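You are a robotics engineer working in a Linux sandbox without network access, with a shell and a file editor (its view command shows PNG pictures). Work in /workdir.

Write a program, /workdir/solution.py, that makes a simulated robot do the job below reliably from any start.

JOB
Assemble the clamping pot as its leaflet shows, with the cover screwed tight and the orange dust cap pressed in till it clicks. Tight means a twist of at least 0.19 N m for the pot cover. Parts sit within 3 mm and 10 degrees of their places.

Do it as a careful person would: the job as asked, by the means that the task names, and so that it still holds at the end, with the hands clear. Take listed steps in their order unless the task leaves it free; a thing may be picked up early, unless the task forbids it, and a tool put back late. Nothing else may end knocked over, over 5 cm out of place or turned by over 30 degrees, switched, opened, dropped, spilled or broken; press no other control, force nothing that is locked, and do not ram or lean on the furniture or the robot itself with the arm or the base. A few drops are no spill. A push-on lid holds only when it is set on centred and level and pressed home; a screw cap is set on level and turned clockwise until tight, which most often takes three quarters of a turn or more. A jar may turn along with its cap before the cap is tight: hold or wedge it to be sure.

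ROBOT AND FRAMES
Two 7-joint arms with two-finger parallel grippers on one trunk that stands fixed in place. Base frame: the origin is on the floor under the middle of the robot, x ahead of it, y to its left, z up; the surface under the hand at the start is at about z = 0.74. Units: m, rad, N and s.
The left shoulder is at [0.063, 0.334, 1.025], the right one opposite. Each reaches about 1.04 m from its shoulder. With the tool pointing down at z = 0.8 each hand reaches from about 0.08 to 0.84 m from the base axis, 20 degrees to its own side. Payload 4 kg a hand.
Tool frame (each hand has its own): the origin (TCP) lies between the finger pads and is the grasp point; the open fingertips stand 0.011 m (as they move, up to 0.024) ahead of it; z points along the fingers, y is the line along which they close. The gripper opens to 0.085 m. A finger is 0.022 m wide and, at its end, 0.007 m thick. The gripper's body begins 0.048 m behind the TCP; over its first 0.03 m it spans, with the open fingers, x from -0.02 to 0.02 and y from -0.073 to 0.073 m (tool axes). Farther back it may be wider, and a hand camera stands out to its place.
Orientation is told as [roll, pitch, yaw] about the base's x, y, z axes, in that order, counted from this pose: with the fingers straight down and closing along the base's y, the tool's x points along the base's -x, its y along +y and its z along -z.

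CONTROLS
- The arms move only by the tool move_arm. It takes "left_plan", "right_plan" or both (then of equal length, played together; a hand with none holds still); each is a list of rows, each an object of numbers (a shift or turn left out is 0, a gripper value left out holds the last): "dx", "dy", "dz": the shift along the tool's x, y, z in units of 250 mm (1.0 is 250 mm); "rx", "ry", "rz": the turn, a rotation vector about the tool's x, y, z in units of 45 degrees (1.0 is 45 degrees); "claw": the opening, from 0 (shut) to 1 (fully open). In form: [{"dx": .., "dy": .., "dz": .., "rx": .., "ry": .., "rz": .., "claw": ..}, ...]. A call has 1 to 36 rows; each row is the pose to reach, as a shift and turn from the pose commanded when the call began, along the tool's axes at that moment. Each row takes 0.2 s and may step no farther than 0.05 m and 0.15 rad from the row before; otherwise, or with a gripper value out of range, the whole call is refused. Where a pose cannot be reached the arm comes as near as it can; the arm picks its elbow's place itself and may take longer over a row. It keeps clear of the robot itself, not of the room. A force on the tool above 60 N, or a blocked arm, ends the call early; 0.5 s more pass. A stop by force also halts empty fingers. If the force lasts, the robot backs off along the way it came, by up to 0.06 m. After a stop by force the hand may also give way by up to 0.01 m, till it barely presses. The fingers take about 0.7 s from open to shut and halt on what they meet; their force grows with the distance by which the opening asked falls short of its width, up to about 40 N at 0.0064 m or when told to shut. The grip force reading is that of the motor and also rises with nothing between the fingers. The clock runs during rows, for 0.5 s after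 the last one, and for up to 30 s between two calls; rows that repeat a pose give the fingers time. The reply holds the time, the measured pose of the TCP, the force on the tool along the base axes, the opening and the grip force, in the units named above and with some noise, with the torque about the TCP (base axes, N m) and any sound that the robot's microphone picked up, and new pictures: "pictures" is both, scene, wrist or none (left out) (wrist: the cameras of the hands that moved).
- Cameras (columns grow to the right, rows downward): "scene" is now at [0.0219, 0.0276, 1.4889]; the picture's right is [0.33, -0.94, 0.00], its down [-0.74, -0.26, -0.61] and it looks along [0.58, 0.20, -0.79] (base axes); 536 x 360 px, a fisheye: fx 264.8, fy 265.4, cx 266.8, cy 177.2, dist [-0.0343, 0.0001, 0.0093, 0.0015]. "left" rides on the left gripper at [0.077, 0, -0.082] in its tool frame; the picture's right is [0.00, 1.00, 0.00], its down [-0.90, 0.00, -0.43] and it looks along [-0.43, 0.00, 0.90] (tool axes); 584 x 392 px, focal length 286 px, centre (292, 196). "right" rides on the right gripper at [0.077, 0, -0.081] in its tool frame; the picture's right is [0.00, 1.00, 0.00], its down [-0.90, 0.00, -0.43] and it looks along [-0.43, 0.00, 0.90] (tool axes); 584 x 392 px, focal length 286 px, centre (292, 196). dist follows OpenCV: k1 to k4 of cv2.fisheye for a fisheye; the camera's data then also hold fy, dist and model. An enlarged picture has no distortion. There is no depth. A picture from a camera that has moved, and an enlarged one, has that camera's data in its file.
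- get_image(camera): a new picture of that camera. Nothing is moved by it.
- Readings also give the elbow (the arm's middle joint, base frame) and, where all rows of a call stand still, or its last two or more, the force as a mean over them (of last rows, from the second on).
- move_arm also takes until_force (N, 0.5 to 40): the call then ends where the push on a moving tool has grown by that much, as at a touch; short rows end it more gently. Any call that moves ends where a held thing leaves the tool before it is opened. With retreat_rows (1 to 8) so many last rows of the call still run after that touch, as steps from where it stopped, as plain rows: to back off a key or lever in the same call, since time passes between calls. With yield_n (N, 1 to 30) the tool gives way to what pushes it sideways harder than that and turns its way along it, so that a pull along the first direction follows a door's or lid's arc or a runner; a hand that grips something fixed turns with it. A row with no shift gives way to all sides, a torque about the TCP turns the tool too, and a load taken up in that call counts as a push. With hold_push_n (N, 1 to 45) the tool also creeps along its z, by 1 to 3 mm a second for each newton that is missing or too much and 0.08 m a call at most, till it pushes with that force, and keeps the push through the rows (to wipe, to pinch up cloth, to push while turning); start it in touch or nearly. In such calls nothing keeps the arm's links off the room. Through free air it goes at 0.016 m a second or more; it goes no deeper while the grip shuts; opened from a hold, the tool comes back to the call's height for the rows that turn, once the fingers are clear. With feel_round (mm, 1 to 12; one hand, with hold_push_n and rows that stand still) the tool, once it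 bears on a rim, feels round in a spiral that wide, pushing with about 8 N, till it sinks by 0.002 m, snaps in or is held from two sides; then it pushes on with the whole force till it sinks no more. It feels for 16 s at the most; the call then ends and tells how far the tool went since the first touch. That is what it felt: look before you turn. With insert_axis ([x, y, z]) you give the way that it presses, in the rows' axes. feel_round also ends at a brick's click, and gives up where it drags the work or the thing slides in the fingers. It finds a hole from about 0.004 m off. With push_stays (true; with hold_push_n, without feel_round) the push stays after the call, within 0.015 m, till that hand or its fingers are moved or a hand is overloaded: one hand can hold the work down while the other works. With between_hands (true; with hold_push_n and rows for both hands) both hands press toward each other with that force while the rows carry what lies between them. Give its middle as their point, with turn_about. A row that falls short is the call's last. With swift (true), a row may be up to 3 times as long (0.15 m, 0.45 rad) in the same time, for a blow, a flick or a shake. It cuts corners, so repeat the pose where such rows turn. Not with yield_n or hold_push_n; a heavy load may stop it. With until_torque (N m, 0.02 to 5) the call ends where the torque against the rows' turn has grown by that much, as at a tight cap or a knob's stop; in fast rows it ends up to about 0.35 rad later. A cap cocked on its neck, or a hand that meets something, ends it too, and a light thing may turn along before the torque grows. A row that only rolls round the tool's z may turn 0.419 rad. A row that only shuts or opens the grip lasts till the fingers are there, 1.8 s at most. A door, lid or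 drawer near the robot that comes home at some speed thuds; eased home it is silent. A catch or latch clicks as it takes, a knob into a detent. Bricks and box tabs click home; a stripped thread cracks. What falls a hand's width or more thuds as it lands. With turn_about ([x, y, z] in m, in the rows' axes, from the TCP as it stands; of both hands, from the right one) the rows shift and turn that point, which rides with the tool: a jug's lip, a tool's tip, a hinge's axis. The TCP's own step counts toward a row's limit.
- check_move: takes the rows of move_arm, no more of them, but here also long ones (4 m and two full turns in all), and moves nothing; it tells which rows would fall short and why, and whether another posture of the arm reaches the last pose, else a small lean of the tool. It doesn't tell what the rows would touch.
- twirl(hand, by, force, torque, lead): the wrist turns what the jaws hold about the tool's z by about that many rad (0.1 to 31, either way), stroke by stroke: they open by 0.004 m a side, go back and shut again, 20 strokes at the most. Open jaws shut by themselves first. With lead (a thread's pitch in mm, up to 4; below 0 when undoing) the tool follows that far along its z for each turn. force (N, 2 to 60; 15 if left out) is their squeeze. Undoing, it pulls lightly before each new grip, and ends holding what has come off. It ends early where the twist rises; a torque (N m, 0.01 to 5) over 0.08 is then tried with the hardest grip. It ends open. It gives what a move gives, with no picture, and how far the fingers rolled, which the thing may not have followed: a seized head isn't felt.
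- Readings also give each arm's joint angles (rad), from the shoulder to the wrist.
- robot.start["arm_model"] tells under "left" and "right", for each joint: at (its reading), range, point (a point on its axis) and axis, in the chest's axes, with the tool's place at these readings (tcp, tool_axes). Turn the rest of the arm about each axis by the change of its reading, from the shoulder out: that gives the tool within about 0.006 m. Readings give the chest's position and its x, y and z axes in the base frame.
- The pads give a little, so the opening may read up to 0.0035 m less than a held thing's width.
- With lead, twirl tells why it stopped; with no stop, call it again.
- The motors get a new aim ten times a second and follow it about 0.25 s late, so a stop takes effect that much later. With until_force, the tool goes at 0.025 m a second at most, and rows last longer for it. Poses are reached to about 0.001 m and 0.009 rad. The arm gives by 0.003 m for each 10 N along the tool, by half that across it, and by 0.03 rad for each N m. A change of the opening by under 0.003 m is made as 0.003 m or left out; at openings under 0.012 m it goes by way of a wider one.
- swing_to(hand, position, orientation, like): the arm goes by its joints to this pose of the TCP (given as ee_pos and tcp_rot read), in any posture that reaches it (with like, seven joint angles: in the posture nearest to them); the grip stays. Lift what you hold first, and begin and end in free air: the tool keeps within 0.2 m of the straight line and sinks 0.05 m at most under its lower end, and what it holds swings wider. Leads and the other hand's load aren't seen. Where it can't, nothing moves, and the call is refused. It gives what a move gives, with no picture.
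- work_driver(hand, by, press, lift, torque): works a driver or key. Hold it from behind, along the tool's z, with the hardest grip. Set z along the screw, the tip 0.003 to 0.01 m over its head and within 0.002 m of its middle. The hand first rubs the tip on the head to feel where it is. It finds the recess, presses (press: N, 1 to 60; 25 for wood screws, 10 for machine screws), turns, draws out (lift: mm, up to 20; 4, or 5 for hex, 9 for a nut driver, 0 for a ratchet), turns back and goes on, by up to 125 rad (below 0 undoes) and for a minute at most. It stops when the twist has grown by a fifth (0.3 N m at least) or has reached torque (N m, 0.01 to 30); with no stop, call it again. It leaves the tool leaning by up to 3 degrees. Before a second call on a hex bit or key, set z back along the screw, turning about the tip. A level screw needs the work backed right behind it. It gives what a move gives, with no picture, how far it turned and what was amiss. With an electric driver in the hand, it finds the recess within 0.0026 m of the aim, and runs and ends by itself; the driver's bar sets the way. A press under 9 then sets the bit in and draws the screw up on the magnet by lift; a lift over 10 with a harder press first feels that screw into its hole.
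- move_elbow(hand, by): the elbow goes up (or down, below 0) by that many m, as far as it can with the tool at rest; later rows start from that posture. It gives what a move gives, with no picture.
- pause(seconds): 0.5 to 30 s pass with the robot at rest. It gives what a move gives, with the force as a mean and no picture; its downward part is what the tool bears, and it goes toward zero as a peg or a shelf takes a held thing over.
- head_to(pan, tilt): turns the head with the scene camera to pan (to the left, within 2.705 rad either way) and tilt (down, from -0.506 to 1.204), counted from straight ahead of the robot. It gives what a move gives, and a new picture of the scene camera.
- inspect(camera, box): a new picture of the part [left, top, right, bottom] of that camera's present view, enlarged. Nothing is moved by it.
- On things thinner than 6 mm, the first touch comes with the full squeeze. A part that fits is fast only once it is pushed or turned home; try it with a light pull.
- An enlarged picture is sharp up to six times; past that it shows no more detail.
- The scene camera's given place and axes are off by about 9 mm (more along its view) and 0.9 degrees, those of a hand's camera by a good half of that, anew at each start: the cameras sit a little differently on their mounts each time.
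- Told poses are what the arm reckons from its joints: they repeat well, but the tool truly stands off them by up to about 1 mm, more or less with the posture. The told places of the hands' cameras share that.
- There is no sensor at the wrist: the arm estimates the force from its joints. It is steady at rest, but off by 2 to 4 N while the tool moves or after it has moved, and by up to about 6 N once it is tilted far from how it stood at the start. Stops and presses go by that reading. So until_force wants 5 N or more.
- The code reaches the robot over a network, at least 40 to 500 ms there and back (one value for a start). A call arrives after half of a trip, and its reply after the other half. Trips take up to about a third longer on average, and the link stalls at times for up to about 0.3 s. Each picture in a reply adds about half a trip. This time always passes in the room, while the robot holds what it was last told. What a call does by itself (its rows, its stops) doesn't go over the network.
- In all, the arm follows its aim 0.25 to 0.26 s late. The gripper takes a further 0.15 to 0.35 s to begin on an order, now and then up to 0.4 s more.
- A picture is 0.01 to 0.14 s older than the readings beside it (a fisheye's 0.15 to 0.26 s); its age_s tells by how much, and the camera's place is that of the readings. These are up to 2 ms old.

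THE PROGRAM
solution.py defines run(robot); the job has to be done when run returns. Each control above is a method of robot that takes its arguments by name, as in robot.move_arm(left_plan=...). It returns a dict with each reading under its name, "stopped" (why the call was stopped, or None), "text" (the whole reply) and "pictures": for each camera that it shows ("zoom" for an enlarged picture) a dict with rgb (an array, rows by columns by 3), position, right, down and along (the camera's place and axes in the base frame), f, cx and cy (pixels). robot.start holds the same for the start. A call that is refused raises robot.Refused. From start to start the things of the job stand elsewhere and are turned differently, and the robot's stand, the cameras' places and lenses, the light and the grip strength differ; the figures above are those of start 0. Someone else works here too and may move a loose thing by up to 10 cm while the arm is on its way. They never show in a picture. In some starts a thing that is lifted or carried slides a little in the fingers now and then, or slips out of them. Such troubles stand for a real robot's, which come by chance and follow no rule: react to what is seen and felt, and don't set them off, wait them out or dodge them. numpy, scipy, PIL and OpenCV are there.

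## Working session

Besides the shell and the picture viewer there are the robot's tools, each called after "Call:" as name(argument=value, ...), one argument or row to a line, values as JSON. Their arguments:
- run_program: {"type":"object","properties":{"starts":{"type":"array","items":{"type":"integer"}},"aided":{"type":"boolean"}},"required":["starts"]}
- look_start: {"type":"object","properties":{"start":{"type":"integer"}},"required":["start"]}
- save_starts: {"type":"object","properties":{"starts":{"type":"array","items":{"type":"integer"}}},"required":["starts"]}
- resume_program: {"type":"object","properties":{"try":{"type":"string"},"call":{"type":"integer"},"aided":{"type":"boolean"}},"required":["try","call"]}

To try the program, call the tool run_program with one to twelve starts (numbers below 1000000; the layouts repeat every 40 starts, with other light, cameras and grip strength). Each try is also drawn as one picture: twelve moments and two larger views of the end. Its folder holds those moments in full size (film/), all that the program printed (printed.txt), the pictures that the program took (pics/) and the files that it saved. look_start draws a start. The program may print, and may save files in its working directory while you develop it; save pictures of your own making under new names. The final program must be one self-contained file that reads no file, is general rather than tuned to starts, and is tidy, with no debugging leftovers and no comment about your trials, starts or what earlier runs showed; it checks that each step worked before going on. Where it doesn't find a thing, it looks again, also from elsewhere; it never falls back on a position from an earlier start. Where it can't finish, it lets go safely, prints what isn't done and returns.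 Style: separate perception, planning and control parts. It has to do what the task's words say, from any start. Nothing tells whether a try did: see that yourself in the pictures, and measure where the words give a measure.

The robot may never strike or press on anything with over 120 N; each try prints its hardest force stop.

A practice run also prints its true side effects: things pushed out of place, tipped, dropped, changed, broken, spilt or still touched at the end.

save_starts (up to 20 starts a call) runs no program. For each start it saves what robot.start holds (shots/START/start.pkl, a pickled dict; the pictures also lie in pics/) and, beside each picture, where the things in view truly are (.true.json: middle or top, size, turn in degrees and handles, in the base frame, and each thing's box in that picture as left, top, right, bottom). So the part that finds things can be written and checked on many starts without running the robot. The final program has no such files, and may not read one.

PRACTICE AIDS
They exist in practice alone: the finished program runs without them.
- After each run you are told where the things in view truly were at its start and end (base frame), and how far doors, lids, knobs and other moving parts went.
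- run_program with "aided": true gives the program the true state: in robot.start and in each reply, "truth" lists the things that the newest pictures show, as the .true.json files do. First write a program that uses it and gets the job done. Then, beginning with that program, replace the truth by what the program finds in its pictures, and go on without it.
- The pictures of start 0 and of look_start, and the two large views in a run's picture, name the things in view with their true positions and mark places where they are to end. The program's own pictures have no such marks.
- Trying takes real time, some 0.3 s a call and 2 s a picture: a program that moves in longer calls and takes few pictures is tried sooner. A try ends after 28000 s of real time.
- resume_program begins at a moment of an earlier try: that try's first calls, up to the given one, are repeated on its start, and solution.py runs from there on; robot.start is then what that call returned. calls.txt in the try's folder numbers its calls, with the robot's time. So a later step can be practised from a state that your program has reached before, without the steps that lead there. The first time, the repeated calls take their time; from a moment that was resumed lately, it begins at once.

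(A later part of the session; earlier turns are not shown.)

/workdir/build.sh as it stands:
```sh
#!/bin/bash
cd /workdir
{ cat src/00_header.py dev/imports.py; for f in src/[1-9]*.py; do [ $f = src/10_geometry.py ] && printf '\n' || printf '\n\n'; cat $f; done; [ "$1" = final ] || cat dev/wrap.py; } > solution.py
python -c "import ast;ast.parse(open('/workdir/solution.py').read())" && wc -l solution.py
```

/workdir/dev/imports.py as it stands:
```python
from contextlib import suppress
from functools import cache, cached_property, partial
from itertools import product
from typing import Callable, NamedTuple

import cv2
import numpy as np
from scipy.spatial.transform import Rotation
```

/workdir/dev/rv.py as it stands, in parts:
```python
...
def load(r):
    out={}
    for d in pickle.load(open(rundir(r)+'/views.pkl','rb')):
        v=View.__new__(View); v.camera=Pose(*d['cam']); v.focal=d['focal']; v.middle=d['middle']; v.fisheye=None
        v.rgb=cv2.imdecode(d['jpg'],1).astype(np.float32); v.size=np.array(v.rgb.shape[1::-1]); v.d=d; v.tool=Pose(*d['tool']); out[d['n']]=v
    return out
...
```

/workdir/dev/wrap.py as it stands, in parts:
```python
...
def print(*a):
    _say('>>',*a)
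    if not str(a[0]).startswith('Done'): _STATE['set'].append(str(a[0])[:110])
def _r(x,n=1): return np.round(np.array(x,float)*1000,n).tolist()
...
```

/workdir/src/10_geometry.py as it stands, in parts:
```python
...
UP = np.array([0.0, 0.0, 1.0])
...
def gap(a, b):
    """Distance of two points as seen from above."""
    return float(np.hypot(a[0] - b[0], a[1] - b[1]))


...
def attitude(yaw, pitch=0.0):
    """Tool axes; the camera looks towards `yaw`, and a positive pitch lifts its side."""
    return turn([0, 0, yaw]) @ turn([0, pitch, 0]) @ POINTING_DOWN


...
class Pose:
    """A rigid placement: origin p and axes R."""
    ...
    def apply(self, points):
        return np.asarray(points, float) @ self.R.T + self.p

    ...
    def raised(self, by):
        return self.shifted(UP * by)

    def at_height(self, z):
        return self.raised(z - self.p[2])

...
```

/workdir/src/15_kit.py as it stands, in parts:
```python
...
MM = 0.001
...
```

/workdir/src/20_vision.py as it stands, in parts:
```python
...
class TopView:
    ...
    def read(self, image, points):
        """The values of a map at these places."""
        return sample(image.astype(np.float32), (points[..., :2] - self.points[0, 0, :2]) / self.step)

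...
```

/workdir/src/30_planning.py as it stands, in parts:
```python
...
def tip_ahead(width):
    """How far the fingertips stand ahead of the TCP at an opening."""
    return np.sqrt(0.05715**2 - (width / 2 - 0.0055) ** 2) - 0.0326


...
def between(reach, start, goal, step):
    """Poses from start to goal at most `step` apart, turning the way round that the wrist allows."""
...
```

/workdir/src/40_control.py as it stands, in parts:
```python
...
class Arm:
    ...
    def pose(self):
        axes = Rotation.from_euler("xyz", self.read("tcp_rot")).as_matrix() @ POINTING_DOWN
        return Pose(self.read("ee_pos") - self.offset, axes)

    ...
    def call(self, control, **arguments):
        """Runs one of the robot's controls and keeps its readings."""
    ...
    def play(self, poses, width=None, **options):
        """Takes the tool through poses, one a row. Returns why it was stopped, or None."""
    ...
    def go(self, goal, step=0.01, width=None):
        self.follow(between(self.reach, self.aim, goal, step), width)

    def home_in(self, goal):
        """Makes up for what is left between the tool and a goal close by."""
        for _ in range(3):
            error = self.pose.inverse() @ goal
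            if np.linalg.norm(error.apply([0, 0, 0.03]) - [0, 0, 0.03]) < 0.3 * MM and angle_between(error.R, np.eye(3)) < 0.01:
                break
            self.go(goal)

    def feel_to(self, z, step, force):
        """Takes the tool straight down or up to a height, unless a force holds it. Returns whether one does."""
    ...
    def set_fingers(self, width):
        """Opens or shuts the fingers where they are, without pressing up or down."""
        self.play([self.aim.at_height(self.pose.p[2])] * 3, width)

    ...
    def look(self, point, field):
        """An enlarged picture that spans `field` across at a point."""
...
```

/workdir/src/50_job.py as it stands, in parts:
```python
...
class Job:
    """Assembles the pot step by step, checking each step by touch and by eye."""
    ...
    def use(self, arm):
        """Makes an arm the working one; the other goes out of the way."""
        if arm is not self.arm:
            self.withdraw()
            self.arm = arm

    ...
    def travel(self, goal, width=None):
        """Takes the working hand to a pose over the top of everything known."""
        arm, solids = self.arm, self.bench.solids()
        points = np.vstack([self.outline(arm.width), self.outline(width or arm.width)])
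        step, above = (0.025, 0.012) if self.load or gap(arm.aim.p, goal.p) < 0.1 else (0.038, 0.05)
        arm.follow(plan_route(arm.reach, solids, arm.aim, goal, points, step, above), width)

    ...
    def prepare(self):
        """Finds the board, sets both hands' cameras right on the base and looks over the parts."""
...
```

Call:
run_program(
  starts=[75,74,62,40,47,49,52,61,41,42,43,44],
)

```text
start 75: the program ran to its end; ended at 888 s after 425 calls; force stops 0; side effects: none; picture: runs/034_start75/film.png
truly, at the start (base frame, m): die spring middle [0.739, 0.139, 0.759], turned 126.0 degrees; die spring middle [0.604, 0.145, 0.759], turned 14.0 degrees; die spring middle [0.731, 0.108, 0.759], turned 54.0 degrees; die spring middle [0.739, 0.227, 0.759], turned -65.0 degrees; pot piston middle [0.654, 0.251, 0.756], turned 8.0 degrees; ball cage middle [0.55, 0.028, 0.753], turned -103.0 degrees; steel ball middle [0.779, 0.184, 0.746], turned 95.0 degrees; steel ball middle [0.768, 0.22, 0.754], turned -47.0 degrees; steel ball middle [0.561, 0.244, 0.754], turned -52.0 degrees; pot cover middle [0.665, -0.209, 0.783], turned 23.0 degrees; dust cap middle [0.451, -0.179, 0.754], turned 105.0 degrees; pot kit board middle [0.62, -0.08, 0.75], turned -90.0 degrees; clamping pot base middle [0.65, -0.08, 0.772], turned -90.0 degrees; sliding jaw middle [0.71, 0.428, 0.751], turned 92.0 degrees; fixed jaw middle [0.71, 0.492, 0.751], turned 92.0 degrees; clamping knob middle [0.797, 0.408, 0.758], turned -90.0 degrees
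truly, at the end (base frame, m): die spring middle [0.635, -0.096, 0.772], turned 165.0 degrees; die spring middle [0.635, -0.065, 0.772], turned 14.0 degrees; die spring middle [0.665, -0.066, 0.772], turned 97.0 degrees; die spring middle [0.665, -0.096, 0.772], turned -96.0 degrees; pot piston middle [0.65, -0.08, 0.791], turned 58.0 degrees; ball cage middle [0.65, -0.08, 0.799], turned -89.0 degrees; steel ball middle [0.671, -0.08, 0.804], turned 98.0 degrees; steel ball middle [0.641, -0.097, 0.804], turned -108.0 degrees; steel ball middle [0.64, -0.063, 0.804], turned -61.0 degrees; pot cover middle [0.65, -0.08, 0.795], turned 23.0 degrees; dust cap middle [0.65, -0.08, 0.834], turned 168.0 degrees
clean

start 74: the program ran to its end; ended at 878 s after 381 calls; force stops 0; side effects: none; picture: runs/034_start74/film.png
truly, at the start (base frame, m): die spring middle [0.667, 0.113, 0.759], turned -58.0 degrees; die spring middle [0.588, 0.03, 0.759], turned 128.0 degrees; die spring middle [0.5, -0.009, 0.759], turned -178.0 degrees; die spring middle [0.734, 0.282, 0.751], turned -123.0 degrees; pot piston middle [0.609, 0.252, 0.756], turned -155.0 degrees; ball cage middle [0.761, 0.206, 0.753], turned -22.0 degrees; steel ball middle [0.553, 0.06, 0.754], turned -84.0 degrees; steel ball middle [0.531, 0.236, 0.754], turned 135.0 degrees; steel ball middle [0.696, 0.402, 0.746], turned 0.0 degrees; pot cover middle [0.649, -0.368, 0.783], turned 47.0 degrees; dust cap middle [0.528, -0.229, 0.759], turned -139.0 degrees; sliding jaw middle [0.71, 0.428, 0.751], turned 92.0 degrees; fixed jaw middle [0.71, 0.492, 0.751], turned 92.0 degrees; clamping knob middle [0.797, 0.408, 0.758], turned -90.0 degrees; pot kit board middle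 [0.62, -0.08, 0.75], turned -90.0 degrees; clamping pot base middle [0.65, -0.08, 0.772], turned -90.0 degrees
truly, at the end (base frame, m): die spring middle [0.635, -0.095, 0.772], turned -60.0 degrees; die spring middle [0.665, -0.065, 0.772], turned 138.0 degrees; die spring middle [0.665, -0.096, 0.772], turned -164.0 degrees; pot piston middle [0.65, -0.08, 0.791], turned -105.0 degrees; ball cage middle [0.649, -0.08, 0.799], turned -91.0 degrees; steel ball middle [0.64, -0.062, 0.804], turned -87.0 degrees; steel ball middle [0.639, -0.097, 0.804], turned 138.0 degrees; steel ball middle [0.67, -0.081, 0.804], turned -62.0 degrees; pot cover middle [0.65, -0.08, 0.795], turned 43.0 degrees; dust cap middle [0.65, -0.08, 0.834], turned -139.0 degrees
Setback: the fingers closed to 0 mm on the cover; Setback: the cover is no longer where it was

start 62: the program ran to its end; ended at 718 s after 262 calls; force stops 0; side effects: none; picture: runs/034_start62/film.png
truly, at the start (base frame, m): die spring middle [0.607, 0.006, 0.759], turned -2.0 degrees; die spring middle [0.41, 0.239, 0.759], turned 139.0 degrees; die spring middle [0.679, 0.201, 0.751], turned -166.0 degrees; die spring middle [0.508, 0.044, 0.759], turned -146.0 degrees; pot piston middle [0.439, 0.034, 0.756], turned 60.0 degrees; ball cage middle [0.493, 0.273, 0.751], turned 113.0 degrees; steel ball middle [0.571, 0.108, 0.754], turned 85.0 degrees; steel ball middle [0.584, 0.165, 0.766], turned 14.0 degrees; steel ball middle [0.401, 0.157, 0.754], turned -100.0 degrees; pot cover middle [0.608, -0.323, 0.783], turned -132.0 degrees; dust cap middle [0.391, -0.284, 0.759], turned 29.0 degrees; clamping pot base middle [0.55, -0.08, 0.772], turned -90.0 degrees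; pot kit board middle [0.52, -0.08, 0.75], turned -90.0 degrees; sliding jaw middle [0.61, 0.428, 0.751], turned 92.0 degrees; clamping knob middle [0.697, 0.408, 0.758], turned -90.0 degrees; towel middle [0.796, 0.145, 0.759], its own corners [[0.779, 0.136, 0.741], [0.737, 0.061, 0.752], [0.846, 0.06, 0.741], [0.881, 0.263, 0.741]], 25% lying open
truly, at the end (base frame, m): die spring middle [0.565, -0.066, 0.772], turned 68.0 degrees; die spring middle [0.565, -0.096, 0.772], turned 109.0 degrees; die spring middle [0.535, -0.094, 0.772], turned -107.0 degrees; die spring middle [0.535, -0.066, 0.772], turned -156.0 degrees; pot piston middle [0.55, -0.08, 0.791], turned 61.0 degrees; ball cage middle [0.551, -0.08, 0.799], turned 151.0 degrees; steel ball middle [0.572, 0.113, 0.754], turned -85.0 degrees; steel ball middle [0.57, -0.08, 0.804], turned 16.0 degrees; steel ball middle [0.54, -0.064, 0.804], turned -103.0 degrees; pot cover middle [0.608, -0.323, 0.783], turned -132.0 degrees; dust cap middle [0.391, -0.284, 0.759], turned 29.0 degrees; fixed jaw middle [0.61, 0.492, 0.751], turned 92.0 degrees; sliding jaw middle [0.61, 0.428, 0.751], turned 92.0 degrees
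Setback: there is no way to take the ball; Setback: the part slipped out of the fingers; Setback: there is no way to take the ball; Setback: there is no way to take the ball; Setback: there is no way to take the ball; Setback: there is no way to take the ball; Setback: there is no way to take the ball; Not done: put the three balls into the cage; screw the cover tight; press the dust cap in (there is no way to

start 40: the program ran to its end; ended at 707 s after 327 calls; force stops 0; side effects: none; picture: runs/034_start40/film.png
truly, at the start (base frame, m): die spring middle [0.501, 0.261, 0.759], turned -99.0 degrees; die spring middle [0.666, 0.214, 0.759], turned -38.0 degrees; die spring middle [0.74, 0.195, 0.759], turned -88.0 degrees; die spring middle [0.723, 0.244, 0.759], turned -19.0 degrees; pot piston middle [0.58, 0.169, 0.756], turned 136.0 degrees; ball cage middle [0.736, 0.13, 0.753], turned 54.0 degrees; steel ball middle [0.672, 0.334, 0.754], turned -143.0 degrees; steel ball middle [0.792, 0.302, 0.746], turned 29.0 degrees; steel ball middle [0.547, 0.278, 0.754], turned 48.0 degrees; pot cover middle [0.633, -0.203, 0.783], turned -130.0 degrees; dust cap middle [0.518, -0.163, 0.759], turned 125.0 degrees; clamping pot base middle [0.65, 0.02, 0.772], turned -90.0 degrees; pot kit board middle [0.62, 0.02, 0.75], turned -90.0 degrees
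truly, at the end (base frame, m): die spring middle [0.666, 0.005, 0.772], turned -128.0 degrees; die spring middle [0.636, 0.035, 0.772], turned -81.0 degrees; die spring middle [0.666, 0.035, 0.772], turned -38.0 degrees; die spring middle [0.636, 0.005, 0.772], turned -128.0 degrees; pot piston middle [0.65, 0.02, 0.791], turned 135.0 degrees; ball cage middle [0.651, 0.02, 0.799], turned 29.0 degrees; steel ball middle [0.64, 0.003, 0.804], turned -144.0 degrees; steel ball middle [0.671, 0.02, 0.804], turned 19.0 degrees; steel ball middle [0.641, 0.038, 0.804], turned 32.0 degrees; pot cover middle [0.65, 0.02, 0.795], turned -129.0 degrees; dust cap middle [0.65, 0.02, 0.835], turned 125.0 degrees
clean

start 47: the program ran to its end; ended at 719 s after 342 calls; force stops 0; side effects: none; picture: runs/034_start47/film.png
truly, at the start (base frame, m): die spring middle [0.736, 0.136, 0.759], turned 29.0 degrees; die spring middle [0.828, 0.118, 0.751], turned -136.0 degrees; die spring middle [0.65, 0.119, 0.759], turned 170.0 degrees; die spring middle [0.553, -0.057, 0.759], turned 27.0 degrees; pot piston middle [0.559, 0.083, 0.756], turned 47.0 degrees; ball cage middle [0.61, -0.035, 0.753], turned -70.0 degrees; steel ball middle [0.606, -0.055, 0.758], turned 112.0 degrees; steel ball middle [0.707, -0.086, 0.754], turned -23.0 degrees; pot cover middle [0.785, -0.415, 0.783], turned 33.0 degrees; dust cap middle [0.694, -0.363, 0.759], turned 134.0 degrees; pot kit board middle [0.67, -0.18, 0.75], turned -90.0 degrees; clamping pot base middle [0.7, -0.18, 0.772], turned -90.0 degrees
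truly, at the end (base frame, m): die spring middle [0.686, -0.195, 0.772], turned 60.0 degrees; die spring middle [0.716, -0.195, 0.772], turned -153.0 degrees; die spring middle [0.685, -0.165, 0.772], turned 91.0 degrees; die spring middle [0.715, -0.165, 0.772], turned 37.0 degrees; pot piston middle [0.701, -0.18, 0.791], turned 47.0 degrees; ball cage middle [0.7, -0.18, 0.799], turned -90.0 degrees; steel ball middle [0.691, -0.197, 0.804], turned 96.0 degrees; pot cover middle [0.7, -0.18, 0.795], turned 43.0 degrees; dust cap middle [0.7, -0.18, 0.835], turned 133.0 degrees
clean

start 49: the program ran to its end; ended at 849 s after 377 calls; force stops 0; side effects: none; picture: runs/034_start49/film.png
truly, at the start (base frame, m): die spring middle [0.55, 0.143, 0.759], turned 0.0 degrees; die spring middle [0.597, 0.176, 0.751], turned 150.0 degrees; die spring middle [0.539, 0.108, 0.759], turned 141.0 degrees; die spring middle [0.419, 0.058, 0.759], turned 164.0 degrees; pot piston middle [0.454, 0.14, 0.756], turned -42.0 degrees; ball cage middle [0.486, -0.02, 0.753], turned 81.0 degrees; steel ball middle [0.628, -0.103, 0.754], turned 128.0 degrees; steel ball middle [0.609, -0.065, 0.754], turned 132.0 degrees; pot cover middle [0.561, -0.286, 0.783], turned -87.0 degrees; dust cap middle [0.665, -0.326, 0.759], turned 139.0 degrees; clamping pot base middle [0.55, -0.18, 0.772], turned -90.0 degrees; pot kit board middle [0.52, -0.18, 0.75], turned -90.0 degrees; leaflet middle [0.801, -0.347, 0.873], turned -90.0 degrees; sliding jaw middle [0.61, 0.328, 0.751], turned 92.0 degrees; clamping knob middle [0.697, 0.308, 0.758], turned -90.0 degrees; fixed jaw middle [0.61, 0.392, 0.751], turned 92.0 degrees
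truly, at the end (base frame, m): die spring middle [0.535, -0.195, 0.772], turned -2.0 degrees; die spring middle [0.565, -0.195, 0.772], turned -121.0 degrees; die spring middle [0.535, -0.164, 0.772], turned 61.0 degrees; die spring middle [0.565, -0.165, 0.772], turned 147.0 degrees; pot piston middle [0.55, -0.18, 0.791], turned -51.0 degrees; ball cage middle [0.551, -0.18, 0.799], turned 30.0 degrees; steel ball middle [0.57, -0.179, 0.804], turned 124.0 degrees; steel ball middle [0.541, -0.162, 0.804], turned 61.0 degrees; pot cover middle [0.55, -0.18, 0.795], turned -88.0 degrees; dust cap middle [0.55, -0.18, 0.834], turned 38.0 degrees; fixed jaw middle [0.61, 0.392, 0.751], turned 92.0 degrees
clean

start 52: the program ran to its end; ended at 771 s after 362 calls; force stops 0; side effects: none; picture: runs/034_start52/film.png
truly, at the start (base frame, m): die spring middle [0.601, 0.341, 0.759], turned -172.0 degrees; die spring middle [0.562, 0.372, 0.751], turned 79.0 degrees; die spring middle [0.66, 0.373, 0.751], turned -83.0 degrees; die spring middle [0.627, 0.129, 0.759], turned 119.0 degrees; pot piston middle [0.463, 0.337, 0.756], turned -55.0 degrees; ball cage middle [0.469, 0.138, 0.753], turned -17.0 degrees; steel ball middle [0.543, 0.104, 0.754], turned -36.0 degrees; steel ball middle [0.613, 0.383, 0.746], turned -10.0 degrees; pot cover middle [0.571, -0.269, 0.783], turned 124.0 degrees; dust cap middle [0.639, -0.087, 0.759], turned -88.0 degrees; clamping pot base middle [0.55, 0.02, 0.772], turned -90.0 degrees; pot kit board middle [0.52, 0.02, 0.75], turned -90.0 degrees; sliding jaw middle [0.61, 0.528, 0.751], turned 92.0 degrees; leaflet middle [0.809, -0.177, 0.873], turned -93.0 degrees
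truly, at the end (base frame, m): die spring middle [0.536, 0.035, 0.772], turned 149.0 degrees; die spring middle [0.536, 0.005, 0.772], turned 128.0 degrees; die spring middle [0.566, 0.004, 0.772], turned -123.0 degrees; die spring middle [0.566, 0.035, 0.772], turned 178.0 degrees; pot piston middle [0.55, 0.02, 0.791], turned -65.0 degrees; ball cage middle [0.551, 0.019, 0.799], turned 30.0 degrees; steel ball middle [0.571, 0.019, 0.804], turned -40.0 degrees; steel ball middle [0.54, 0.037, 0.804], turned -21.0 degrees; pot cover middle [0.55, 0.02, 0.795], turned 123.0 degrees; dust cap middle [0.55, 0.02, 0.835], turned -88.0 degrees; fixed jaw middle [0.61, 0.592, 0.751], turned 92.0 degrees; sliding jaw middle [0.61, 0.528, 0.751], turned 92.0 degrees
clean

start 61: the program ran to its end; ended at 847 s after 346 calls; force stops 0; side effects: none; picture: runs/034_start61/film.png
truly, at the start (base frame, m): die spring middle [0.501, 0.247, 0.759], turned -97.0 degrees; die spring middle [0.618, 0.332, 0.751], turned -116.0 degrees; die spring middle [0.747, 0.176, 0.759], turned -122.0 degrees; die spring middle [0.716, 0.29, 0.759], turned 72.0 degrees; pot piston middle [0.597, 0.2, 0.756], turned -75.0 degrees; ball cage middle [0.749, 0.079, 0.753], turned -117.0 degrees; steel ball middle [0.753, 0.257, 0.754], turned -132.0 degrees; steel ball middle [0.793, 0.243, 0.746], turned -143.0 degrees; steel ball middle [0.521, 0.044, 0.754], turned -170.0 degrees; pot cover middle [0.639, -0.298, 0.783], turned -90.0 degrees; dust cap middle [0.592, -0.132, 0.759], turned -32.0 degrees; clamping pot base middle [0.65, -0.03, 0.772], turned -90.0 degrees; pot kit board middle [0.62, -0.03, 0.75], turned -90.0 degrees; sliding jaw middle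 [0.71, 0.478, 0.751], turned 92.0 degrees; fixed jaw middle [0.71, 0.542, 0.751], turned 92.0 degrees; clamping knob middle [0.797, 0.458, 0.758], turned -90.0 degrees
truly, at the end (base frame, m): die spring middle [0.635, -0.015, 0.772], turned -127.0 degrees; die spring middle [0.665, -0.045, 0.772], turned -157.0 degrees; die spring middle [0.635, -0.045, 0.772], turned 120.0 degrees; pot piston middle [0.65, -0.03, 0.791], turned -71.0 degrees; ball cage middle [0.65, -0.03, 0.799], turned -90.0 degrees; steel ball middle [0.641, -0.013, 0.804], turned -133.0 degrees; steel ball middle [0.641, -0.048, 0.804], turned -152.0 degrees; steel ball middle [0.671, -0.03, 0.804], turned -172.0 degrees; pot cover middle [0.65, -0.03, 0.795], turned -90.0 degrees; dust cap middle [0.65, -0.03, 0.835], turned -32.0 degrees
Setback: the part slipped out of the fingers; Setback: the spring doesn't look as it did from above; Setback: the part slipped out of the fingers

start 41: the program ran to its end; ended at 819 s after 370 calls; force stops 0; side effects: none; picture: runs/034_start41/film.png
truly, at the start (base frame, m): die spring middle [0.722, 0.129, 0.759], turned 50.0 degrees; die spring middle [0.639, 0.112, 0.759], turned 59.0 degrees; die spring middle [0.725, 0.076, 0.759], turned -101.0 degrees; die spring middle [0.642, 0.166, 0.751], turned 20.0 degrees; pot piston middle [0.742, 0.007, 0.756], turned 71.0 degrees; ball cage middle [0.597, -0.07, 0.753], turned 96.0 degrees; steel ball middle [0.654, -0.054, 0.754], turned 168.0 degrees; steel ball middle [0.521, -0.031, 0.754], turned -51.0 degrees; steel ball middle [0.73, -0.094, 0.754], turned 103.0 degrees; pot cover middle [0.481, -0.351, 0.783], turned 53.0 degrees; dust cap middle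 [0.597, -0.308, 0.761], turned 47.0 degrees; pot kit board middle [0.62, -0.18, 0.75], turned -90.0 degrees; clamping pot base middle [0.65, -0.18, 0.772], turned -90.0 degrees
truly, at the end (base frame, m): die spring middle [0.635, -0.195, 0.772], turned 51.0 degrees; die spring middle [0.635, -0.164, 0.772], turned 62.0 degrees; die spring middle [0.665, -0.165, 0.772], turned -62.0 degrees; die spring middle [0.665, -0.196, 0.772], turned -60.0 degrees; pot piston middle [0.65, -0.18, 0.791], turned 70.0 degrees; ball cage middle [0.65, -0.18, 0.799], turned 31.0 degrees; steel ball middle [0.64, -0.162, 0.804], turned 158.0 degrees; steel ball middle [0.64, -0.197, 0.804], turned -52.0 degrees; pot cover middle [0.65, -0.18, 0.795], turned 53.0 degrees; dust cap middle [0.65, -0.18, 0.835], turned -69.0 degrees
Setback: the dust cap doesn't look as it did from above; Setback: the dust cap is no longer where it was

start 42: the program ran to its end; ended at 777 s after 364 calls; force stops 0; side effects: none; picture: runs/034_start42/film.png
truly, at the start (base frame, m): die spring middle [0.554, 0.154, 0.759], turned -91.0 degrees; die spring middle [0.727, 0.029, 0.759], turned 148.0 degrees; die spring middle [0.618, 0.047, 0.759], turned 123.0 degrees; die spring middle [0.614, 0.169, 0.751], turned -81.0 degrees; pot piston middle [0.501, -0.047, 0.756], turned 159.0 degrees; ball cage middle [0.701, 0.177, 0.75], turned -90.0 degrees; steel ball middle [0.697, -0.082, 0.754], turned -31.0 degrees; steel ball middle [0.763, 0.063, 0.754], turned -84.0 degrees; steel ball middle [0.721, 0.102, 0.754], turned -31.0 degrees; pot cover middle [0.726, -0.438, 0.783], turned 161.0 degrees; dust cap middle [0.554, -0.282, 0.759], turned -17.0 degrees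; pot kit board middle [0.62, -0.18, 0.75], turned -90.0 degrees; clamping pot base middle [0.65, -0.18, 0.772], turned -90.0 degrees; sliding jaw middle [0.71, 0.328, 0.751], turned 92.0 degrees; clamping knob middle [0.797, 0.308, 0.758], turned -90.0 degrees; fixed jaw middle [0.71, 0.392, 0.751], turned 92.0 degrees
truly, at the end (base frame, m): die spring middle [0.635, -0.195, 0.772], turned -92.0 degrees; die spring middle [0.666, -0.165, 0.772], turned 178.0 degrees; die spring middle [0.636, -0.165, 0.772], turned 83.0 degrees; die spring middle [0.665, -0.195, 0.772], turned -161.0 degrees; pot piston middle [0.65, -0.18, 0.791], turned 159.0 degrees; ball cage middle [0.65, -0.18, 0.799], turned 150.0 degrees; steel ball middle [0.671, -0.181, 0.804], turned -52.0 degrees; steel ball middle [0.64, -0.163, 0.804], turned -85.0 degrees; steel ball middle [0.64, -0.199, 0.804], turned -28.0 degrees; pot cover middle [0.65, -0.18, 0.795], turned 161.0 degrees; dust cap middle [0.65, -0.18, 0.834], turned -17.0 degrees
clean

start 43: the program ran to its end; ended at 662 s after 325 calls; force stops 0; side effects: none; picture: runs/034_start43/film.png
truly, at the start (base frame, m): die spring middle [0.615, 0.218, 0.751], turned -34.0 degrees; die spring middle [0.695, 0.074, 0.759], turned -116.0 degrees; die spring middle [0.558, -0.045, 0.759], turned 50.0 degrees; die spring middle [0.681, -0.052, 0.759], turned 170.0 degrees; pot piston middle [0.528, 0.145, 0.756], turned 103.0 degrees; ball cage middle [0.711, 0.208, 0.752], turned 109.0 degrees; steel ball middle [0.582, 0.181, 0.754], turned -174.0 degrees; steel ball middle [0.477, -0.024, 0.754], turned 120.0 degrees; steel ball middle [0.683, -0.018, 0.754], turned -61.0 degrees;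 pot cover middle [0.644, -0.407, 0.783], turned -11.0 degrees; dust cap middle [0.562, -0.381, 0.759], turned 123.0 degrees; sliding jaw middle [0.66, 0.378, 0.751], turned 92.0 degrees; pot kit board middle [0.57, -0.13, 0.75], turned -90.0 degrees; clamping pot base middle [0.6, -0.13, 0.772], turned -90.0 degrees; clamping knob middle [0.747, 0.358, 0.758], turned -90.0 degrees; fixed jaw middle [0.66, 0.442, 0.751], turned 92.0 degrees
truly, at the end (base frame, m): die spring middle [0.615, -0.145, 0.772], turned -63.0 degrees; die spring middle [0.585, -0.145, 0.772], turned -105.0 degrees; die spring middle [0.615, -0.115, 0.772], turned 59.0 degrees; die spring middle [0.584, -0.115, 0.772], turned 110.0 degrees; pot piston middle [0.6, -0.13, 0.791], turned 92.0 degrees; ball cage middle [0.6, -0.13, 0.799], turned 29.0 degrees; steel ball middle [0.621, -0.13, 0.804], turned -176.0 degrees; steel ball middle [0.59, -0.147, 0.804], turned 120.0 degrees; steel ball middle [0.59, -0.112, 0.804], turned -65.0 degrees; pot cover middle [0.6, -0.13, 0.795], turned 2.0 degrees; dust cap middle [0.6, -0.13, 0.834], turned 133.0 degrees; fixed jaw middle [0.66, 0.442, 0.751], turned 92.0 degrees
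clean

start 44: the program ran to its end; ended at 645 s after 316 calls; force stops 0; side effects: none; picture: runs/034_start44/film.png
truly, at the start (base frame, m): die spring middle [0.401, 0.256, 0.759], turned 64.0 degrees; die spring middle [0.539, 0.332, 0.751], turned 67.0 degrees; die spring middle [0.654, 0.058, 0.759], turned -125.0 degrees; die spring middle [0.481, 0.162, 0.759], turned 93.0 degrees; pot piston middle [0.458, 0.27, 0.756], turned 16.0 degrees; ball cage middle [0.607, 0.323, 0.751], turned 149.0 degrees; steel ball middle [0.49, 0.118, 0.754], turned -174.0 degrees; steel ball middle [0.484, 0.134, 0.754], turned -83.0 degrees; steel ball middle [0.587, 0.214, 0.766], turned -3.0 degrees; pot cover middle [0.392, -0.202, 0.783], turned 80.0 degrees; dust cap middle [0.602, -0.284, 0.759], turned 15.0 degrees; clamping pot base middle [0.55, -0.03, 0.772], turned -90.0 degrees; pot kit board middle [0.52, -0.03, 0.75], turned -90.0 degrees; sliding jaw middle [0.61, 0.478, 0.751], turned 92.0 degrees; leaflet middle [0.799, -0.166, 0.873], turned -91.0 degrees; clamping knob middle [0.697, 0.458, 0.758], turned -90.0 degrees
truly, at the end (base frame, m): die spring middle [0.535, -0.045, 0.772], turned 114.0 degrees; die spring middle [0.566, -0.045, 0.772], turned 27.0 degrees; die spring middle [0.566, -0.015, 0.772], turned -44.0 degrees; die spring middle [0.536, -0.015, 0.772], turned 52.0 degrees; pot piston middle [0.55, -0.03, 0.791], turned 16.0 degrees; ball cage middle [0.551, -0.03, 0.799], turned 29.0 degrees; steel ball middle [0.541, -0.012, 0.804], turned -165.0 degrees; steel ball middle [0.54, -0.047, 0.804], turned -88.0 degrees; steel ball middle [0.571, -0.03, 0.804], turned -4.0 degrees; pot cover middle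 [0.55, -0.03, 0.795], turned 80.0 degrees; dust cap middle [0.55, -0.03, 0.834], turned 28.0 degrees; fixed jaw middle [0.61, 0.542, 0.751], turned 92.0 degrees; sliding jaw middle [0.61, 0.478, 0.751], turned 92.0 degrees
clean
```

```bash
cd /workdir; grep -n "Done\|Setback\|MOVE" runs/034_start62/log.txt | tail -22 | cut -c1-220; echo; awk '/Done: put the cage/{f=1} f' runs/034_start62/log.txt | sed -n '18,60p' | cut -c1-230
```

```text
12:  88.1 #35 >> Done: find the base on its board.
15:  95.6 #39 MOVE spring left final merit -0.3 open 22 pick [56.8, 86.0, 38.0] t0 y-30 place [15.0, 15.0, 51.0] t0 y40
27: 136.6 #63 MOVE spring left final merit -0.0 open 22 pick [-41.8, 123.9, 38.0] t0 y-30 place [-15.0, 15.0, 51.0] t0 y-40
42: 179.6 #90 MOVE spring left final merit -0.4 open 22 pick [129.2, 280.9, 30.0] t0 y-10 place [-15.0, -15.0, 51.0] t0 y50
56: 223.9 #115 MOVE spring left final merit -0.1 open 22 pick [-139.9, 319.1, 38.0] t0 y-20 place [15.0, -15.0, 51.0] t0 y-50
69: 261.5 #138 >> Done: put the four springs into the base.
72: 268.5 #142 MOVE piston left final merit -0.0 open 71 pick [-111.0, 114.1, 22.4] t0 y-40 place [-0.0, 0.0, 57.4] t0 y-40
83: 296.6 #160 >> Done: put the piston on the post.
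86: 304.7 #164 MOVE cage left final merit -0.3 open 73 pick [-57.0, 355.5, 19.0] t10 y-60 place [-0.0, -0.0, 68.0] t0 y-22
96: 333.3 #181 >> Done: put the cage on the piston.
99: 355.5 #185 MOVE ball left final merit -1.1 open 22 pick [34.0, 244.9, 39.5] t0 y-20 place [20.6, -0.6, 82.5] t0 y-20
113: 410.4 #207 >> Setback: there is no way to take the ball
116: 455.2 #212 MOVE ball right final merit -1.0 open 22 pick [-148.7, 236.9, 27.5] t0 y60 place [-9.7, 16.6, 82.5] t0 y50
131: 533.8 #240 MOVE ball right aside merit -11.3 open 22 pick [9.9, 188.3, 27.4] t43 y-180 place [-82.0, 172.8, 27.4] t43 y-40
136: 545.8 #247 >> Setback: the part slipped out of the fingers
139: 559.7 #250 >> Setback: there is no way to take the ball
143: 600.7 #254 >> Setback: there is no way to take the ball
146: 632.7 #256 >> Setback: there is no way to take the ball
149: 664.8 #258 >> Setback: there is no way to take the ball
152: 696.8 #260 >> Setback: there is no way to take the ball

 410.4 #207 >> Setback: there is no way to take the ball
 451.6 #210   see bal[-149,236.7,6] q0.9
 455.2 #212   measure ball [-148.7, 236.9, 6.0] t0 y0 d [0.3, 0.2, -0.0] q0.91 
 455.2 #212 MOVE ball right final merit -1.0 open 22 pick [-148.7, 236.9, 27.5] t0 y60 place [-9.7, 16.6, 82.5] t0 y50
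 462.1 #217   home [-0.9, 0.6, -0.5] 0.009
 464.1 #218   feel False dz -0.1 dxy [0.5, -0.6] F [-0.0, -0.0, 1.0]
 466.0 #219   fingers 0.0 -> 12.0
 467.4 #220   feel False dz 0.2 dxy [0.0, -0.8] F [0.0, -0.0, -0.0]
 471.3 #222   inhand d [-0.9, 0.3, 0.0] rot 0.0 q0.96  
 475.2 #225   home [0.1, -0.4, 0.8] 0.008
 477.3 #226   feel False dz -0.5 dxy [0.3, 0.2] F [-1.0, 1.0, 2.0]
 478.9 #227   fingers 18.0 -> 18.4
 484.6 #230   see bal[21.1,-0.3,56] q0.8 bal[-10.3,16.5,56] q0.8
 484.6 #230   empty 1
 506.4 #232 park right [-0.51, 0.14, 0.25, 1.78, -0.04, 1.23, 0.07]
 510.9 #234   see bal[20.8,187.8,6] q0.8
 521.2 #236 park left [-0.56, 0.14, 0.2, 1.78, -0.04, 1.23, 0.06]
 533.8 #240   measure ball [20.8, 188.3, 6.0] t0 y0 d [0.0, 0.5, -0.0] q0.62 
 533.8 #240 MOVE ball right aside merit -11.3 open 22 pick [9.9, 188.3, 27.4] t43 y-180 place [-82.0, 172.8, 27.4] t43 y-40
 541.9 #245   home [0.5, -0.3, -0.1] 0.005
 543.9 #246   feel False dz 0.5 dxy [-0.2, 0.4] F [1.0, 1.0, 0.0]
 543.9 #247     move_arm stopped in row 3 (right hand): the held thing left the tool; the commanded pose is now the measured one [] 
 545.8 #247    ! the part slipped out of the fingers q [0.99, 0.96, -0.0, 1.57, 1.4, 0.62, 0.95] at [558.0, 111.0, 781.0]
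 545.8 #247 >> Setback: the part slipped out of the fingers
 559.7 #250   see bal[22.3,192.5,6] q0.9
 559.7 #250    ! there is no way to take the ball q [0.59, 0.75, -0.21, 1.42, 0.21, 0.74, -0.15] at [529.0, 74.0, 862.0]
 559.7 #250 >> Setback: there is no way to take the ball
 596.2 #252 park right [-0.52, 0.14, 0.24, 1.78, -0.04, 1.22, 0.06]
 600.7 #254   see bal[22.2,192.6,6] q0.9
 600.7 #254    ! there is no way to take the ball q [0.3, 0.53, -0.13, 1.85, 0.13, 0.52, -0.1] at [524.0, 133.0, 863.0]
 600.7 #254 >> Setback: there is no way to take the ball
 632.7 #256   see bal[22,192.4,6] q0.9
 632.7 #256    ! there is no way to take the ball q [0.3, 0.53, -0.13, 1.85, 0.13, 0.51, -0.1] at [524.0, 134.0, 862.0]
 632.7 #256 >> Setback: there is no way to take the ball
 664.8 #258   see bal[22.2,192.5,6] q0.8
 664.8 #258    ! there is no way to take the ball q [0.3, 0.53, -0.13, 1.85, 0.13, 0.51, -0.1] at [524.0, 132.0, 862.0]
 664.8 #258 >> Setback: there is no way to take the ball
 696.8 #260   see bal[21.9,192.7,6] q0.8
 696.8 #260    ! there is no way to take the ball q [0.3, 0.53, -0.13, 1.85, 0.13, 0.51, -0.1] at [523.0, 134.0, 862.0]
 696.8 #260 >> Setback: there is no way to take the ball
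 696.8 #260 >> Not done: put the three balls into the cage; screw the cover tight; press the dust cap in (there is no way to take the ball).
 717.6 #262 park left [-0.53, 0.15, 0.22, 1.77, -0.03, 1.23, 0.06]
 717.6 #262 end cpu 239
```

```bash
cd /workdir; cat exp.sh; cat dev/e1.py; ls runs | grep -E "start(5|45)$"; cat dev/rv.py | head -40
```

```text
#!/bin/bash
cd /workdir && ./build.sh >/dev/null && cat $1 >> solution.py && python -c "import ast;ast.parse(open('/workdir/solution.py').read())"

def _run(robot):
    job=Job(robot); job.prepare()
    B=_STATE['B']; off=np.r_[(B-job.bench.base.p)[:2],0]
    seen=min((s for s in job.bench.loose if s.part is BALL),key=lambda s:gap(s.pose.p,[.592,.096]))
    job.use(job.arms[1]); arm=job.arm
    def locate():
        v=arm.look(seen.pose.p,0.07); p,q=fit_pose([v],BALL,seen.pose,[3*MM,3*MM,0,0,0,0],3*MM)
        t=min((t['centre'] for t in v.rec['truth'] if t['name']=='steel ball'),key=lambda c:gap(c,seen.pose.p))
        if gap(p.p,t-off)>1.2*MM: p=Pose(t-off).at_height(.754)
        seen.pose=p
    job.look_down(seen.pose.p,BALL); locate()
    for pitch,s,hs in [(0,11,(-1,0,.7,1.4)),(30,3,(-1,0,1,2)),(60,3,(-1,0,1,2))]:
        yaw=np.pi-.2
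        R=attitude(yaw,np.radians(pitch)); dz=0
        def tool(z): return Pose(seen.pose.p+heading(yaw)*s*MM+UP*(z*MM+dz),R)@Pose([11*MM,0,-tip_ahead(.012)])
        job.travel(tool(25),0.018); arm.go(tool(2)); arm.home_in(tool(2)); arm.feel_to(tool(-16).p[2],.7*MM,6); arm.play([arm.aim.raised(-.001)]*2)
        dz=arm.pose.p[2]-tool(-6).p[2]; _b.print('\np%d touch %.1f'%(pitch,dz*1000),end=' | '); arm.go(tool(20))
        for h in hs:
            arm.go(tool(20),width=.02); locate(); arm.go(tool(8)); arm.home_in(tool(8)); arm.go(tool(h),.003); arm.home_in(tool(h))
            hh=h+(arm.pose.p[2]-tool(h).p[2])*1000
            arm.play([arm.aim],0.007); w=arm.width; g=arm.read('grip_force')
            try: arm.go(arm.aim.raised(.005),.003); arm.play([arm.aim]*8)
            except Setback: pass
            _b.print('h%.1f w%.1f/%.0fN -> %.1f/%.0fN'%(hh,w*1000,g,arm.width*1000,arm.read('grip_force')),end=' | ')
            if arm.width>.009: arm.go(tool(h+.5),.003)
            arm.set_fingers(.02); arm.rise(.01)
011_start5
015_start5
016_start5
019_start5
020_start5
021_start5
"""load views.pkl of a run"""
import sys,os,pickle,glob; sys.path.insert(0,'/workdir'); sys.path.insert(0,'/workdir/dev')
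for _f in ['/workdir/dev/imports.py']+sorted(glob.glob('/workdir/src/[1-9]*.py')):
    exec(compile(open(_f).read(),_f,'exec'))
from logm import mont
PARTS={p.name:p for p in (SPRING,PISTON,CAGE,BALL,COVER,CAP)}
NAMES={SPRING:'die spring',PISTON:'pot piston',CAGE:'ball cage',BALL:'steel ball',COVER:'pot cover',CAP:'dust cap'}
def rundir(r):
    if os.path.isdir(r): return r
    a,b=r.split('_'); return '/workdir/runs/%03d_start%s'%(int(a),b)
def load(r):
    out={}
    for d in pickle.load(open(rundir(r)+'/views.pkl','rb')):
        v=View.__new__(View); v.camera=Pose(*d['cam']); v.focal=d['focal']; v.middle=d['middle']; v.fisheye=None
        v.rgb=cv2.imdecode(d['jpg'],1).astype(np.float32); v.size=np.array(v.rgb.shape[1::-1]); v.d=d; v.tool=Pose(*d['tool']); out[d['n']]=v
    return out
def overlay(view,items,sc=1,im=None,col=(0,0,255)):
    if im is None: im=cv2.resize(np.clip(view.rgb,0,255).astype(np.uint8)[...,::-1],None,fx=sc,fy=sc,interpolation=cv2.INTER_CUBIC)
    for shape,pose in items:
        for u in (view.project(pose.apply(shape.outline(pose,view.camera.p)[0]))+.5)*sc-.5:
            if abs(u).max()<5000: cv2.circle(im,(int(u[0]*16),int(u[1]*16)),12,col,-1,cv2.LINE_AA,4)
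    return im
if __name__=='__main__':
    cols,sc=int(sys.argv[1]),float(sys.argv[2]); ims=[];lab=[]; plain='-p' in sys.argv
    for a in sys.argv[3:]:
        if a=='-p': continue
        if '_' in a: V=load(a); r=a; continue
        v=V[int(a)]; ims.append(overlay(v,[] if plain else [(PARTS[n],Pose(p,R)) for n,p,R in v.d['items']],sc)); lab.append(r+' '+a)
    mont(ims,cols,'/workdir/v/a.png',1.0,lab)
```

```bash
cd /workdir; for r in 015 016 019 020 021; do echo == $r; cat runs/${r}_start5/printed.txt | cut -c1-400 | head -12; done; python - <<'E'
import pickle
s=pickle.load(open('shots/5/start.pkl','rb'))
import json,glob
for f in glob.glob('shots/5/pics/*scene*.true.json'):
    for t in json.load(open(f))['things'] if isinstance(json.load(open(f)),dict) else json.load(open(f)):
        print(t['name'],t.get('centre') or t)
E
```

```text
== 015
Setback: the part slipped out of the fingers; Setback: the fingers closed to 22 mm on the ball; Setback: the fingers closed to 22 mm on the ball; Setback: the fingers closed to 22 mm on the ball; Setback: the fingers closed to 22 mm on the ball; Setback: the fingers closed to 22 mm on the ball; Setback: the fingers closed to 22 mm on the ball; Not done: put the three balls into the cage; screw the
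== 016
start z 792.7 w 22.4 [0.0, 0.4, -1.8] 0.1 
touch z 783.9 w 18.4 [-1.1, 1.1, 0.2] 0.0 eft hand): the force on the tool changed by as muc
push z 783.8 w 18.4 [-1.1, 1.1, 1.6] 0.1 
shut z 783.9 w 9.6 [-0.9, 0.3, 1.5] 1.3 
lift z 796.5 w 8.8 [-0.9, 0.1, -0.1] 0.2 
touch z 783.8 w 17.6 [-1.6, -0.3, -0.4] 0.0 eft hand): the force on the tool changed by as muc
push z 783.7 w 17.6 [-2.9, 0.2, 3.6] 0.0 
shut z 784.0 w 12.5 [0.4, -0.7, 3.5] 0.2 
lift z 794.7 w 9.9 [-0.6, -0.3, -0.1] 0.1 
touch z 783.8 w 17.9 [-0.9, 0.9, 0.8] 0.1 eft hand): the force on the tool changed by as muc
push z 783.7 w 17.9 [-4.0, 2.1, 9.0] 0.0 
shut z 786.4 w 0.0 [-1.2, -0.6, 10.7] 14.1 
== 019
p0 h-1.0 w9.6/6N -> 9.6/5N | CRASH ^^^^^^^^^^^^^^^^^^^^^^^^^^^^^^^^^^^^^^^^^^^^^^^^^^^^^^^^^^^^^^^
  File "solution.py", line 1279, in follow
    stopped = self.play(poses + poses[-1:] * 2, width)
  File "solution.py", line 1274, in play
    raise Setback(f"the {self.side} arm fell short")
<run_path>.Setback: the left arm fell short

== 020

p0 touch -0.9 | h-1.6 w12.0/18N -> 12.0/18N | h0.2 w0.0/2N -> 0.0/1N | h5.5 w8.0/4N -> 8.0/5N | h5.4 w8.0/5N -> 7.7/4N | 
p30 touch 11.4 | h-0.9 w6.4/0N -> 6.4/0N | h-0.3 w7.2/0N -> 7.2/0N | h0.8 w6.4/0N -> 6.4/0N | h3.0 w6.4/0N -> 6.4/0N | CRASH ^^^^^^^^^^^^^^^^^^^^^^^^^^^^^^^^^^^^^^^^^^^^^^^^^^^^^^^^^^^^^^^
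  File "solution.py", line 1279, in follow
    stopped = self.play(poses + poses[-1:] * 2, width)
  File "solution.py", line 1274, in play
    raise Setback(f"the {self.side} arm fell short")
<run_path>.Setback: the left arm fell short

== 021
side4 [-3.2 -8.9] [2. 2.] 758/31/-12 |  [-5.1 -8.2] [-0.  1.] 758/34/-23 |  [-5.9 -5.3] [-0.  0.] 758/34/-23 |  [-5.6 -3.6] [-0. -1.] 758/34/-23 |  [-6.4 -1.4] [-0. -3.] 758/34/-23 | 
side6 [-5.2 -8.9] [2. 2.] 758/34/-24 |  [-6.1 -8.1] [1. 0.] 758/48/-26 |  [-7.9 -6.2] [ 1. -1.] 758/51/-28 |  [-8.  -3.7] [-0. -1.] 758/51/-28 |  [-9.1 -1.9] [-0. -2.] 758/51/-28 | 
side10 [-6.2 -9. ] [4. 3.] 758/52/-28 |  [-6.7 -8.2] [3. 2.] 758/57/-31 |  [-9.3 -6.1] [3. 1.] 758/75/-33 |  [-11.5  -5.1] [-0.  0.] 758/73/-28 |  [-12.7  -2.6] [-1. -1.] 758/74/-29 | 
die spring [0.71, 0.141, 0.759]
die spring [0.605, 0.046, 0.759]
die spring [0.453, 0.234, 0.759]
die spring [0.681, 0.228, 0.759]
pot piston [0.518, 0.242, 0.756]
ball cage [0.492, 0.093, 0.753]
steel ball [0.666, 0.284, 0.754]
steel ball [0.644, 0.116, 0.758]
steel ball [0.592, 0.096, 0.754]
pot cover [0.619, -0.309, 0.783]
dust cap [0.548, -0.189, 0.761]
clamping pot base [0.6, -0.03, 0.772]
pot kit board [0.57, -0.03, 0.75]
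sliding jaw [0.66, 0.478, 0.751]
```

```bash
cd /workdir; cat > dev/e5.py <<'E'

def _run(robot):
    job=Job(robot); job.prepare()
    B=_STATE['B']; off=np.r_[(B-job.bench.base.p)[:2],0]
    hole=job.bench.base.apply([.045,.145,.012])
    job.use(job.arms[1]); arm=job.arm
    def tr():
        v=arm.look(hole,0.06); t=min((t for t in v.rec['truth'] if t['name']=='steel ball'),key=lambda t:gap(t['centre'],hole))
        return '#%d ball%s w%.1f g%.0f tipz%.1f F%s'%(_STATE['n'],_r(t['centre']-off-hole),arm.width*1000,arm.read('grip_force'),(arm.pose.p[2]-z0)*1000,np.round(arm.read('ft_force')).astype(int).tolist())
    R=attitude(np.pi); T=lambda z:Pose(hole+UP*(z*MM+tip_ahead(.012)),R)
    job.travel(T(25),0.018); arm.go(T(8)); arm.home_in(T(8)); arm.feel_to(T(-5).p[2],.7*MM,6); z0=arm.pose.p[2]
    _b.print('touch',_r(z0-T(0).p[2]),tr())
    for how in ['w10','w8','t2','t5','t12']:
        try:
            arm.go(T(7),width=.018); arm.home_in(T(7)); arm.feel_to(T(-5).p[2],.7*MM,6); arm.aim=T(0).at_height(z0+.0002); arm.play([arm.aim]*3)
            _b.print(how,tr())
            if how[0]=='w': arm.play([arm.aim]*3,int(how[1:])*MM)
            else:
                s=arm.call('twirl',hand='left',by=-0.5,force=int(how[1:]),lead=-4); _b.print('   ',s); arm.aim=arm.pose
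            _b.print('  shut',tr())
            for up in (2,3):
                arm.play(between(arm.reach,arm.aim,arm.aim.raised(up*MM),.7*MM)); _b.print('  up',tr())
        except Setback as e: _b.print('  ',e,tr())
        arm.go(arm.aim.at_height(z0+.003)); arm.set_fingers(.018)
E
./exp.sh dev/e5.py
```

```text
(no output)
```

Call:
run_program(
  starts=[5],
  aided=true,
)

```text
start 5: the program ran to its end; ended at 217 s after 117 calls; force stops 0; side effects: none; picture: runs/035_start5/film.png
truly, at the start (base frame, m): die spring middle [0.71, 0.141, 0.759], turned -52.0 degrees; die spring middle [0.605, 0.046, 0.759], turned -162.0 degrees; die spring middle [0.453, 0.234, 0.759], turned -136.0 degrees; die spring middle [0.681, 0.228, 0.759], turned -12.0 degrees; pot piston middle [0.518, 0.242, 0.756], turned 111.0 degrees; ball cage middle [0.492, 0.093, 0.753], turned 120.0 degrees; steel ball middle [0.666, 0.284, 0.754], turned -82.0 degrees; steel ball middle [0.644, 0.116, 0.758], turned -12.0 degrees; steel ball middle [0.592, 0.096, 0.754], turned -111.0 degrees; pot cover middle [0.619, -0.309, 0.783], turned 115.0 degrees; dust cap middle [0.548, -0.189, 0.761], turned -108.0 degrees; clamping pot base middle [0.6, -0.03, 0.772], turned -90.0 degrees; pot kit board middle [0.57, -0.03, 0.75], turned -90.0 degrees; sliding jaw middle [0.66, 0.478, 0.751], turned 92.0 degrees
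truly, at the end (base frame, m): die spring middle [0.71, 0.141, 0.759], turned -52.0 degrees; die spring middle [0.605, 0.046, 0.759], turned -162.0 degrees; die spring middle [0.453, 0.234, 0.759], turned -136.0 degrees; die spring middle [0.681, 0.228, 0.759], turned -12.0 degrees; pot piston middle [0.518, 0.242, 0.756], turned 111.0 degrees; ball cage middle [0.492, 0.093, 0.753], turned 120.0 degrees; steel ball middle [0.666, 0.284, 0.754], turned -83.0 degrees; steel ball middle [0.645, 0.115, 0.758], turned -32.0 degrees; steel ball middle [0.592, 0.096, 0.754], turned -111.0 degrees; pot cover middle [0.619, -0.309, 0.783], turned 115.0 degrees; dust cap middle [0.548, -0.189, 0.761], turned -108.0 degrees; clamping pot base middle [0.6, -0.03, 0.772], turned -90.0 degrees; pot kit board middle [0.57, -0.03, 0.75], turned -90.0 degrees; towel middle [0.846, 0.195, 0.759], its own corners [[0.829, 0.186, 0.741], [0.787, 0.111, 0.752], [0.896, 0.11, 0.741], [0.931, 0.313, 0.741]], 25% lying open; leaflet middle [0.868, -0.147, 0.873], turned -91.0 degrees; clamping knob middle [0.747, 0.458, 0.758], turned -90.0 degrees
touch -0.6 #43 ball[-0.8, 0.9, -2.0] w17.6 g1 tipz0.0 F[-1, -1, 0]
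w10 #49 ball[0.2, 0.9, -2.0] w17.6 g0 tipz0.0 F[-1, -1, 0]
  shut #51 ball[0.2, 0.9, -2.0] w9.6 g0 tipz0.2 F[0, -1, 0]
  up #53 ball[0.2, 0.9, -2.0] w9.1 g0 tipz1.3 F[0, -1, 0]
  up #55 ball[0.2, 0.9, -2.0] w9.1 g0 tipz4.9 F[0, -2, 0]
w8 #65 ball[0.2, 0.9, -2.0] w18.4 g0 tipz0.1 F[0, -1, 0]
  shut #67 ball[0.2, 0.9, -2.0] w9.1 g1 tipz0.4 F[0, -2, 1]
  up #69 ball[0.2, 0.9, -2.0] w8.8 g0 tipz1.8 F[-1, -2, -1]
  up #71 ball[0.2, 0.9, -2.0] w8.8 g0 tipz4.5 F[0, -2, 0]
t2 #79 ball[0.2, 0.9, -2.0] w17.9 g0 tipz0.0 F[0, 0, -1]
    the jaws are shut, and hold nothing
  shut #81 ball[0.2, -0.1, -2.0] w0.0 g20 tipz3.3 F[-1, 0, 1]
  up #83 ball[0.2, -0.1, -2.0] w0.0 g19 tipz4.9 F[0, -1, -1]
  up #85 ball[0.2, -0.1, -2.0] w0.0 g20 tipz7.8 F[1, -2, 0]
t5 #95 ball[0.2, -0.1, -2.0] w17.9 g0 tipz-0.2 F[0, -1, -1]
    the grip shut on nothing
  shut #97 ball[0.2, -0.1, -2.0] w0.0 g19 tipz3.2 F[0, 0, 0]
  up #99 ball[0.2, -0.1, -2.0] w0.0 g19 tipz5.3 F[-1, 0, 0]
  up #101 ball[0.2, -0.1, -2.0] w0.0 g20 tipz8.4 F[0, 1, -2]
t12 #109 ball[0.2, -1.1, -2.0] w17.9 g0 tipz-0.1 F[0, 0, 0]
    the grip shut on nothing
  shut #111 ball[0.2, 0.9, -2.0] w0.0 g19 tipz3.4 F[-1, 0, 0]
  up #113 ball[0.2, 0.9, -2.0] w0.0 g19 tipz5.0 F[-1, 0, -1]
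  up #115 ball[0.2, 0.9, -2.0] w0.0 g19 tipz8.3 F[-1, 0, -2]
clean
```

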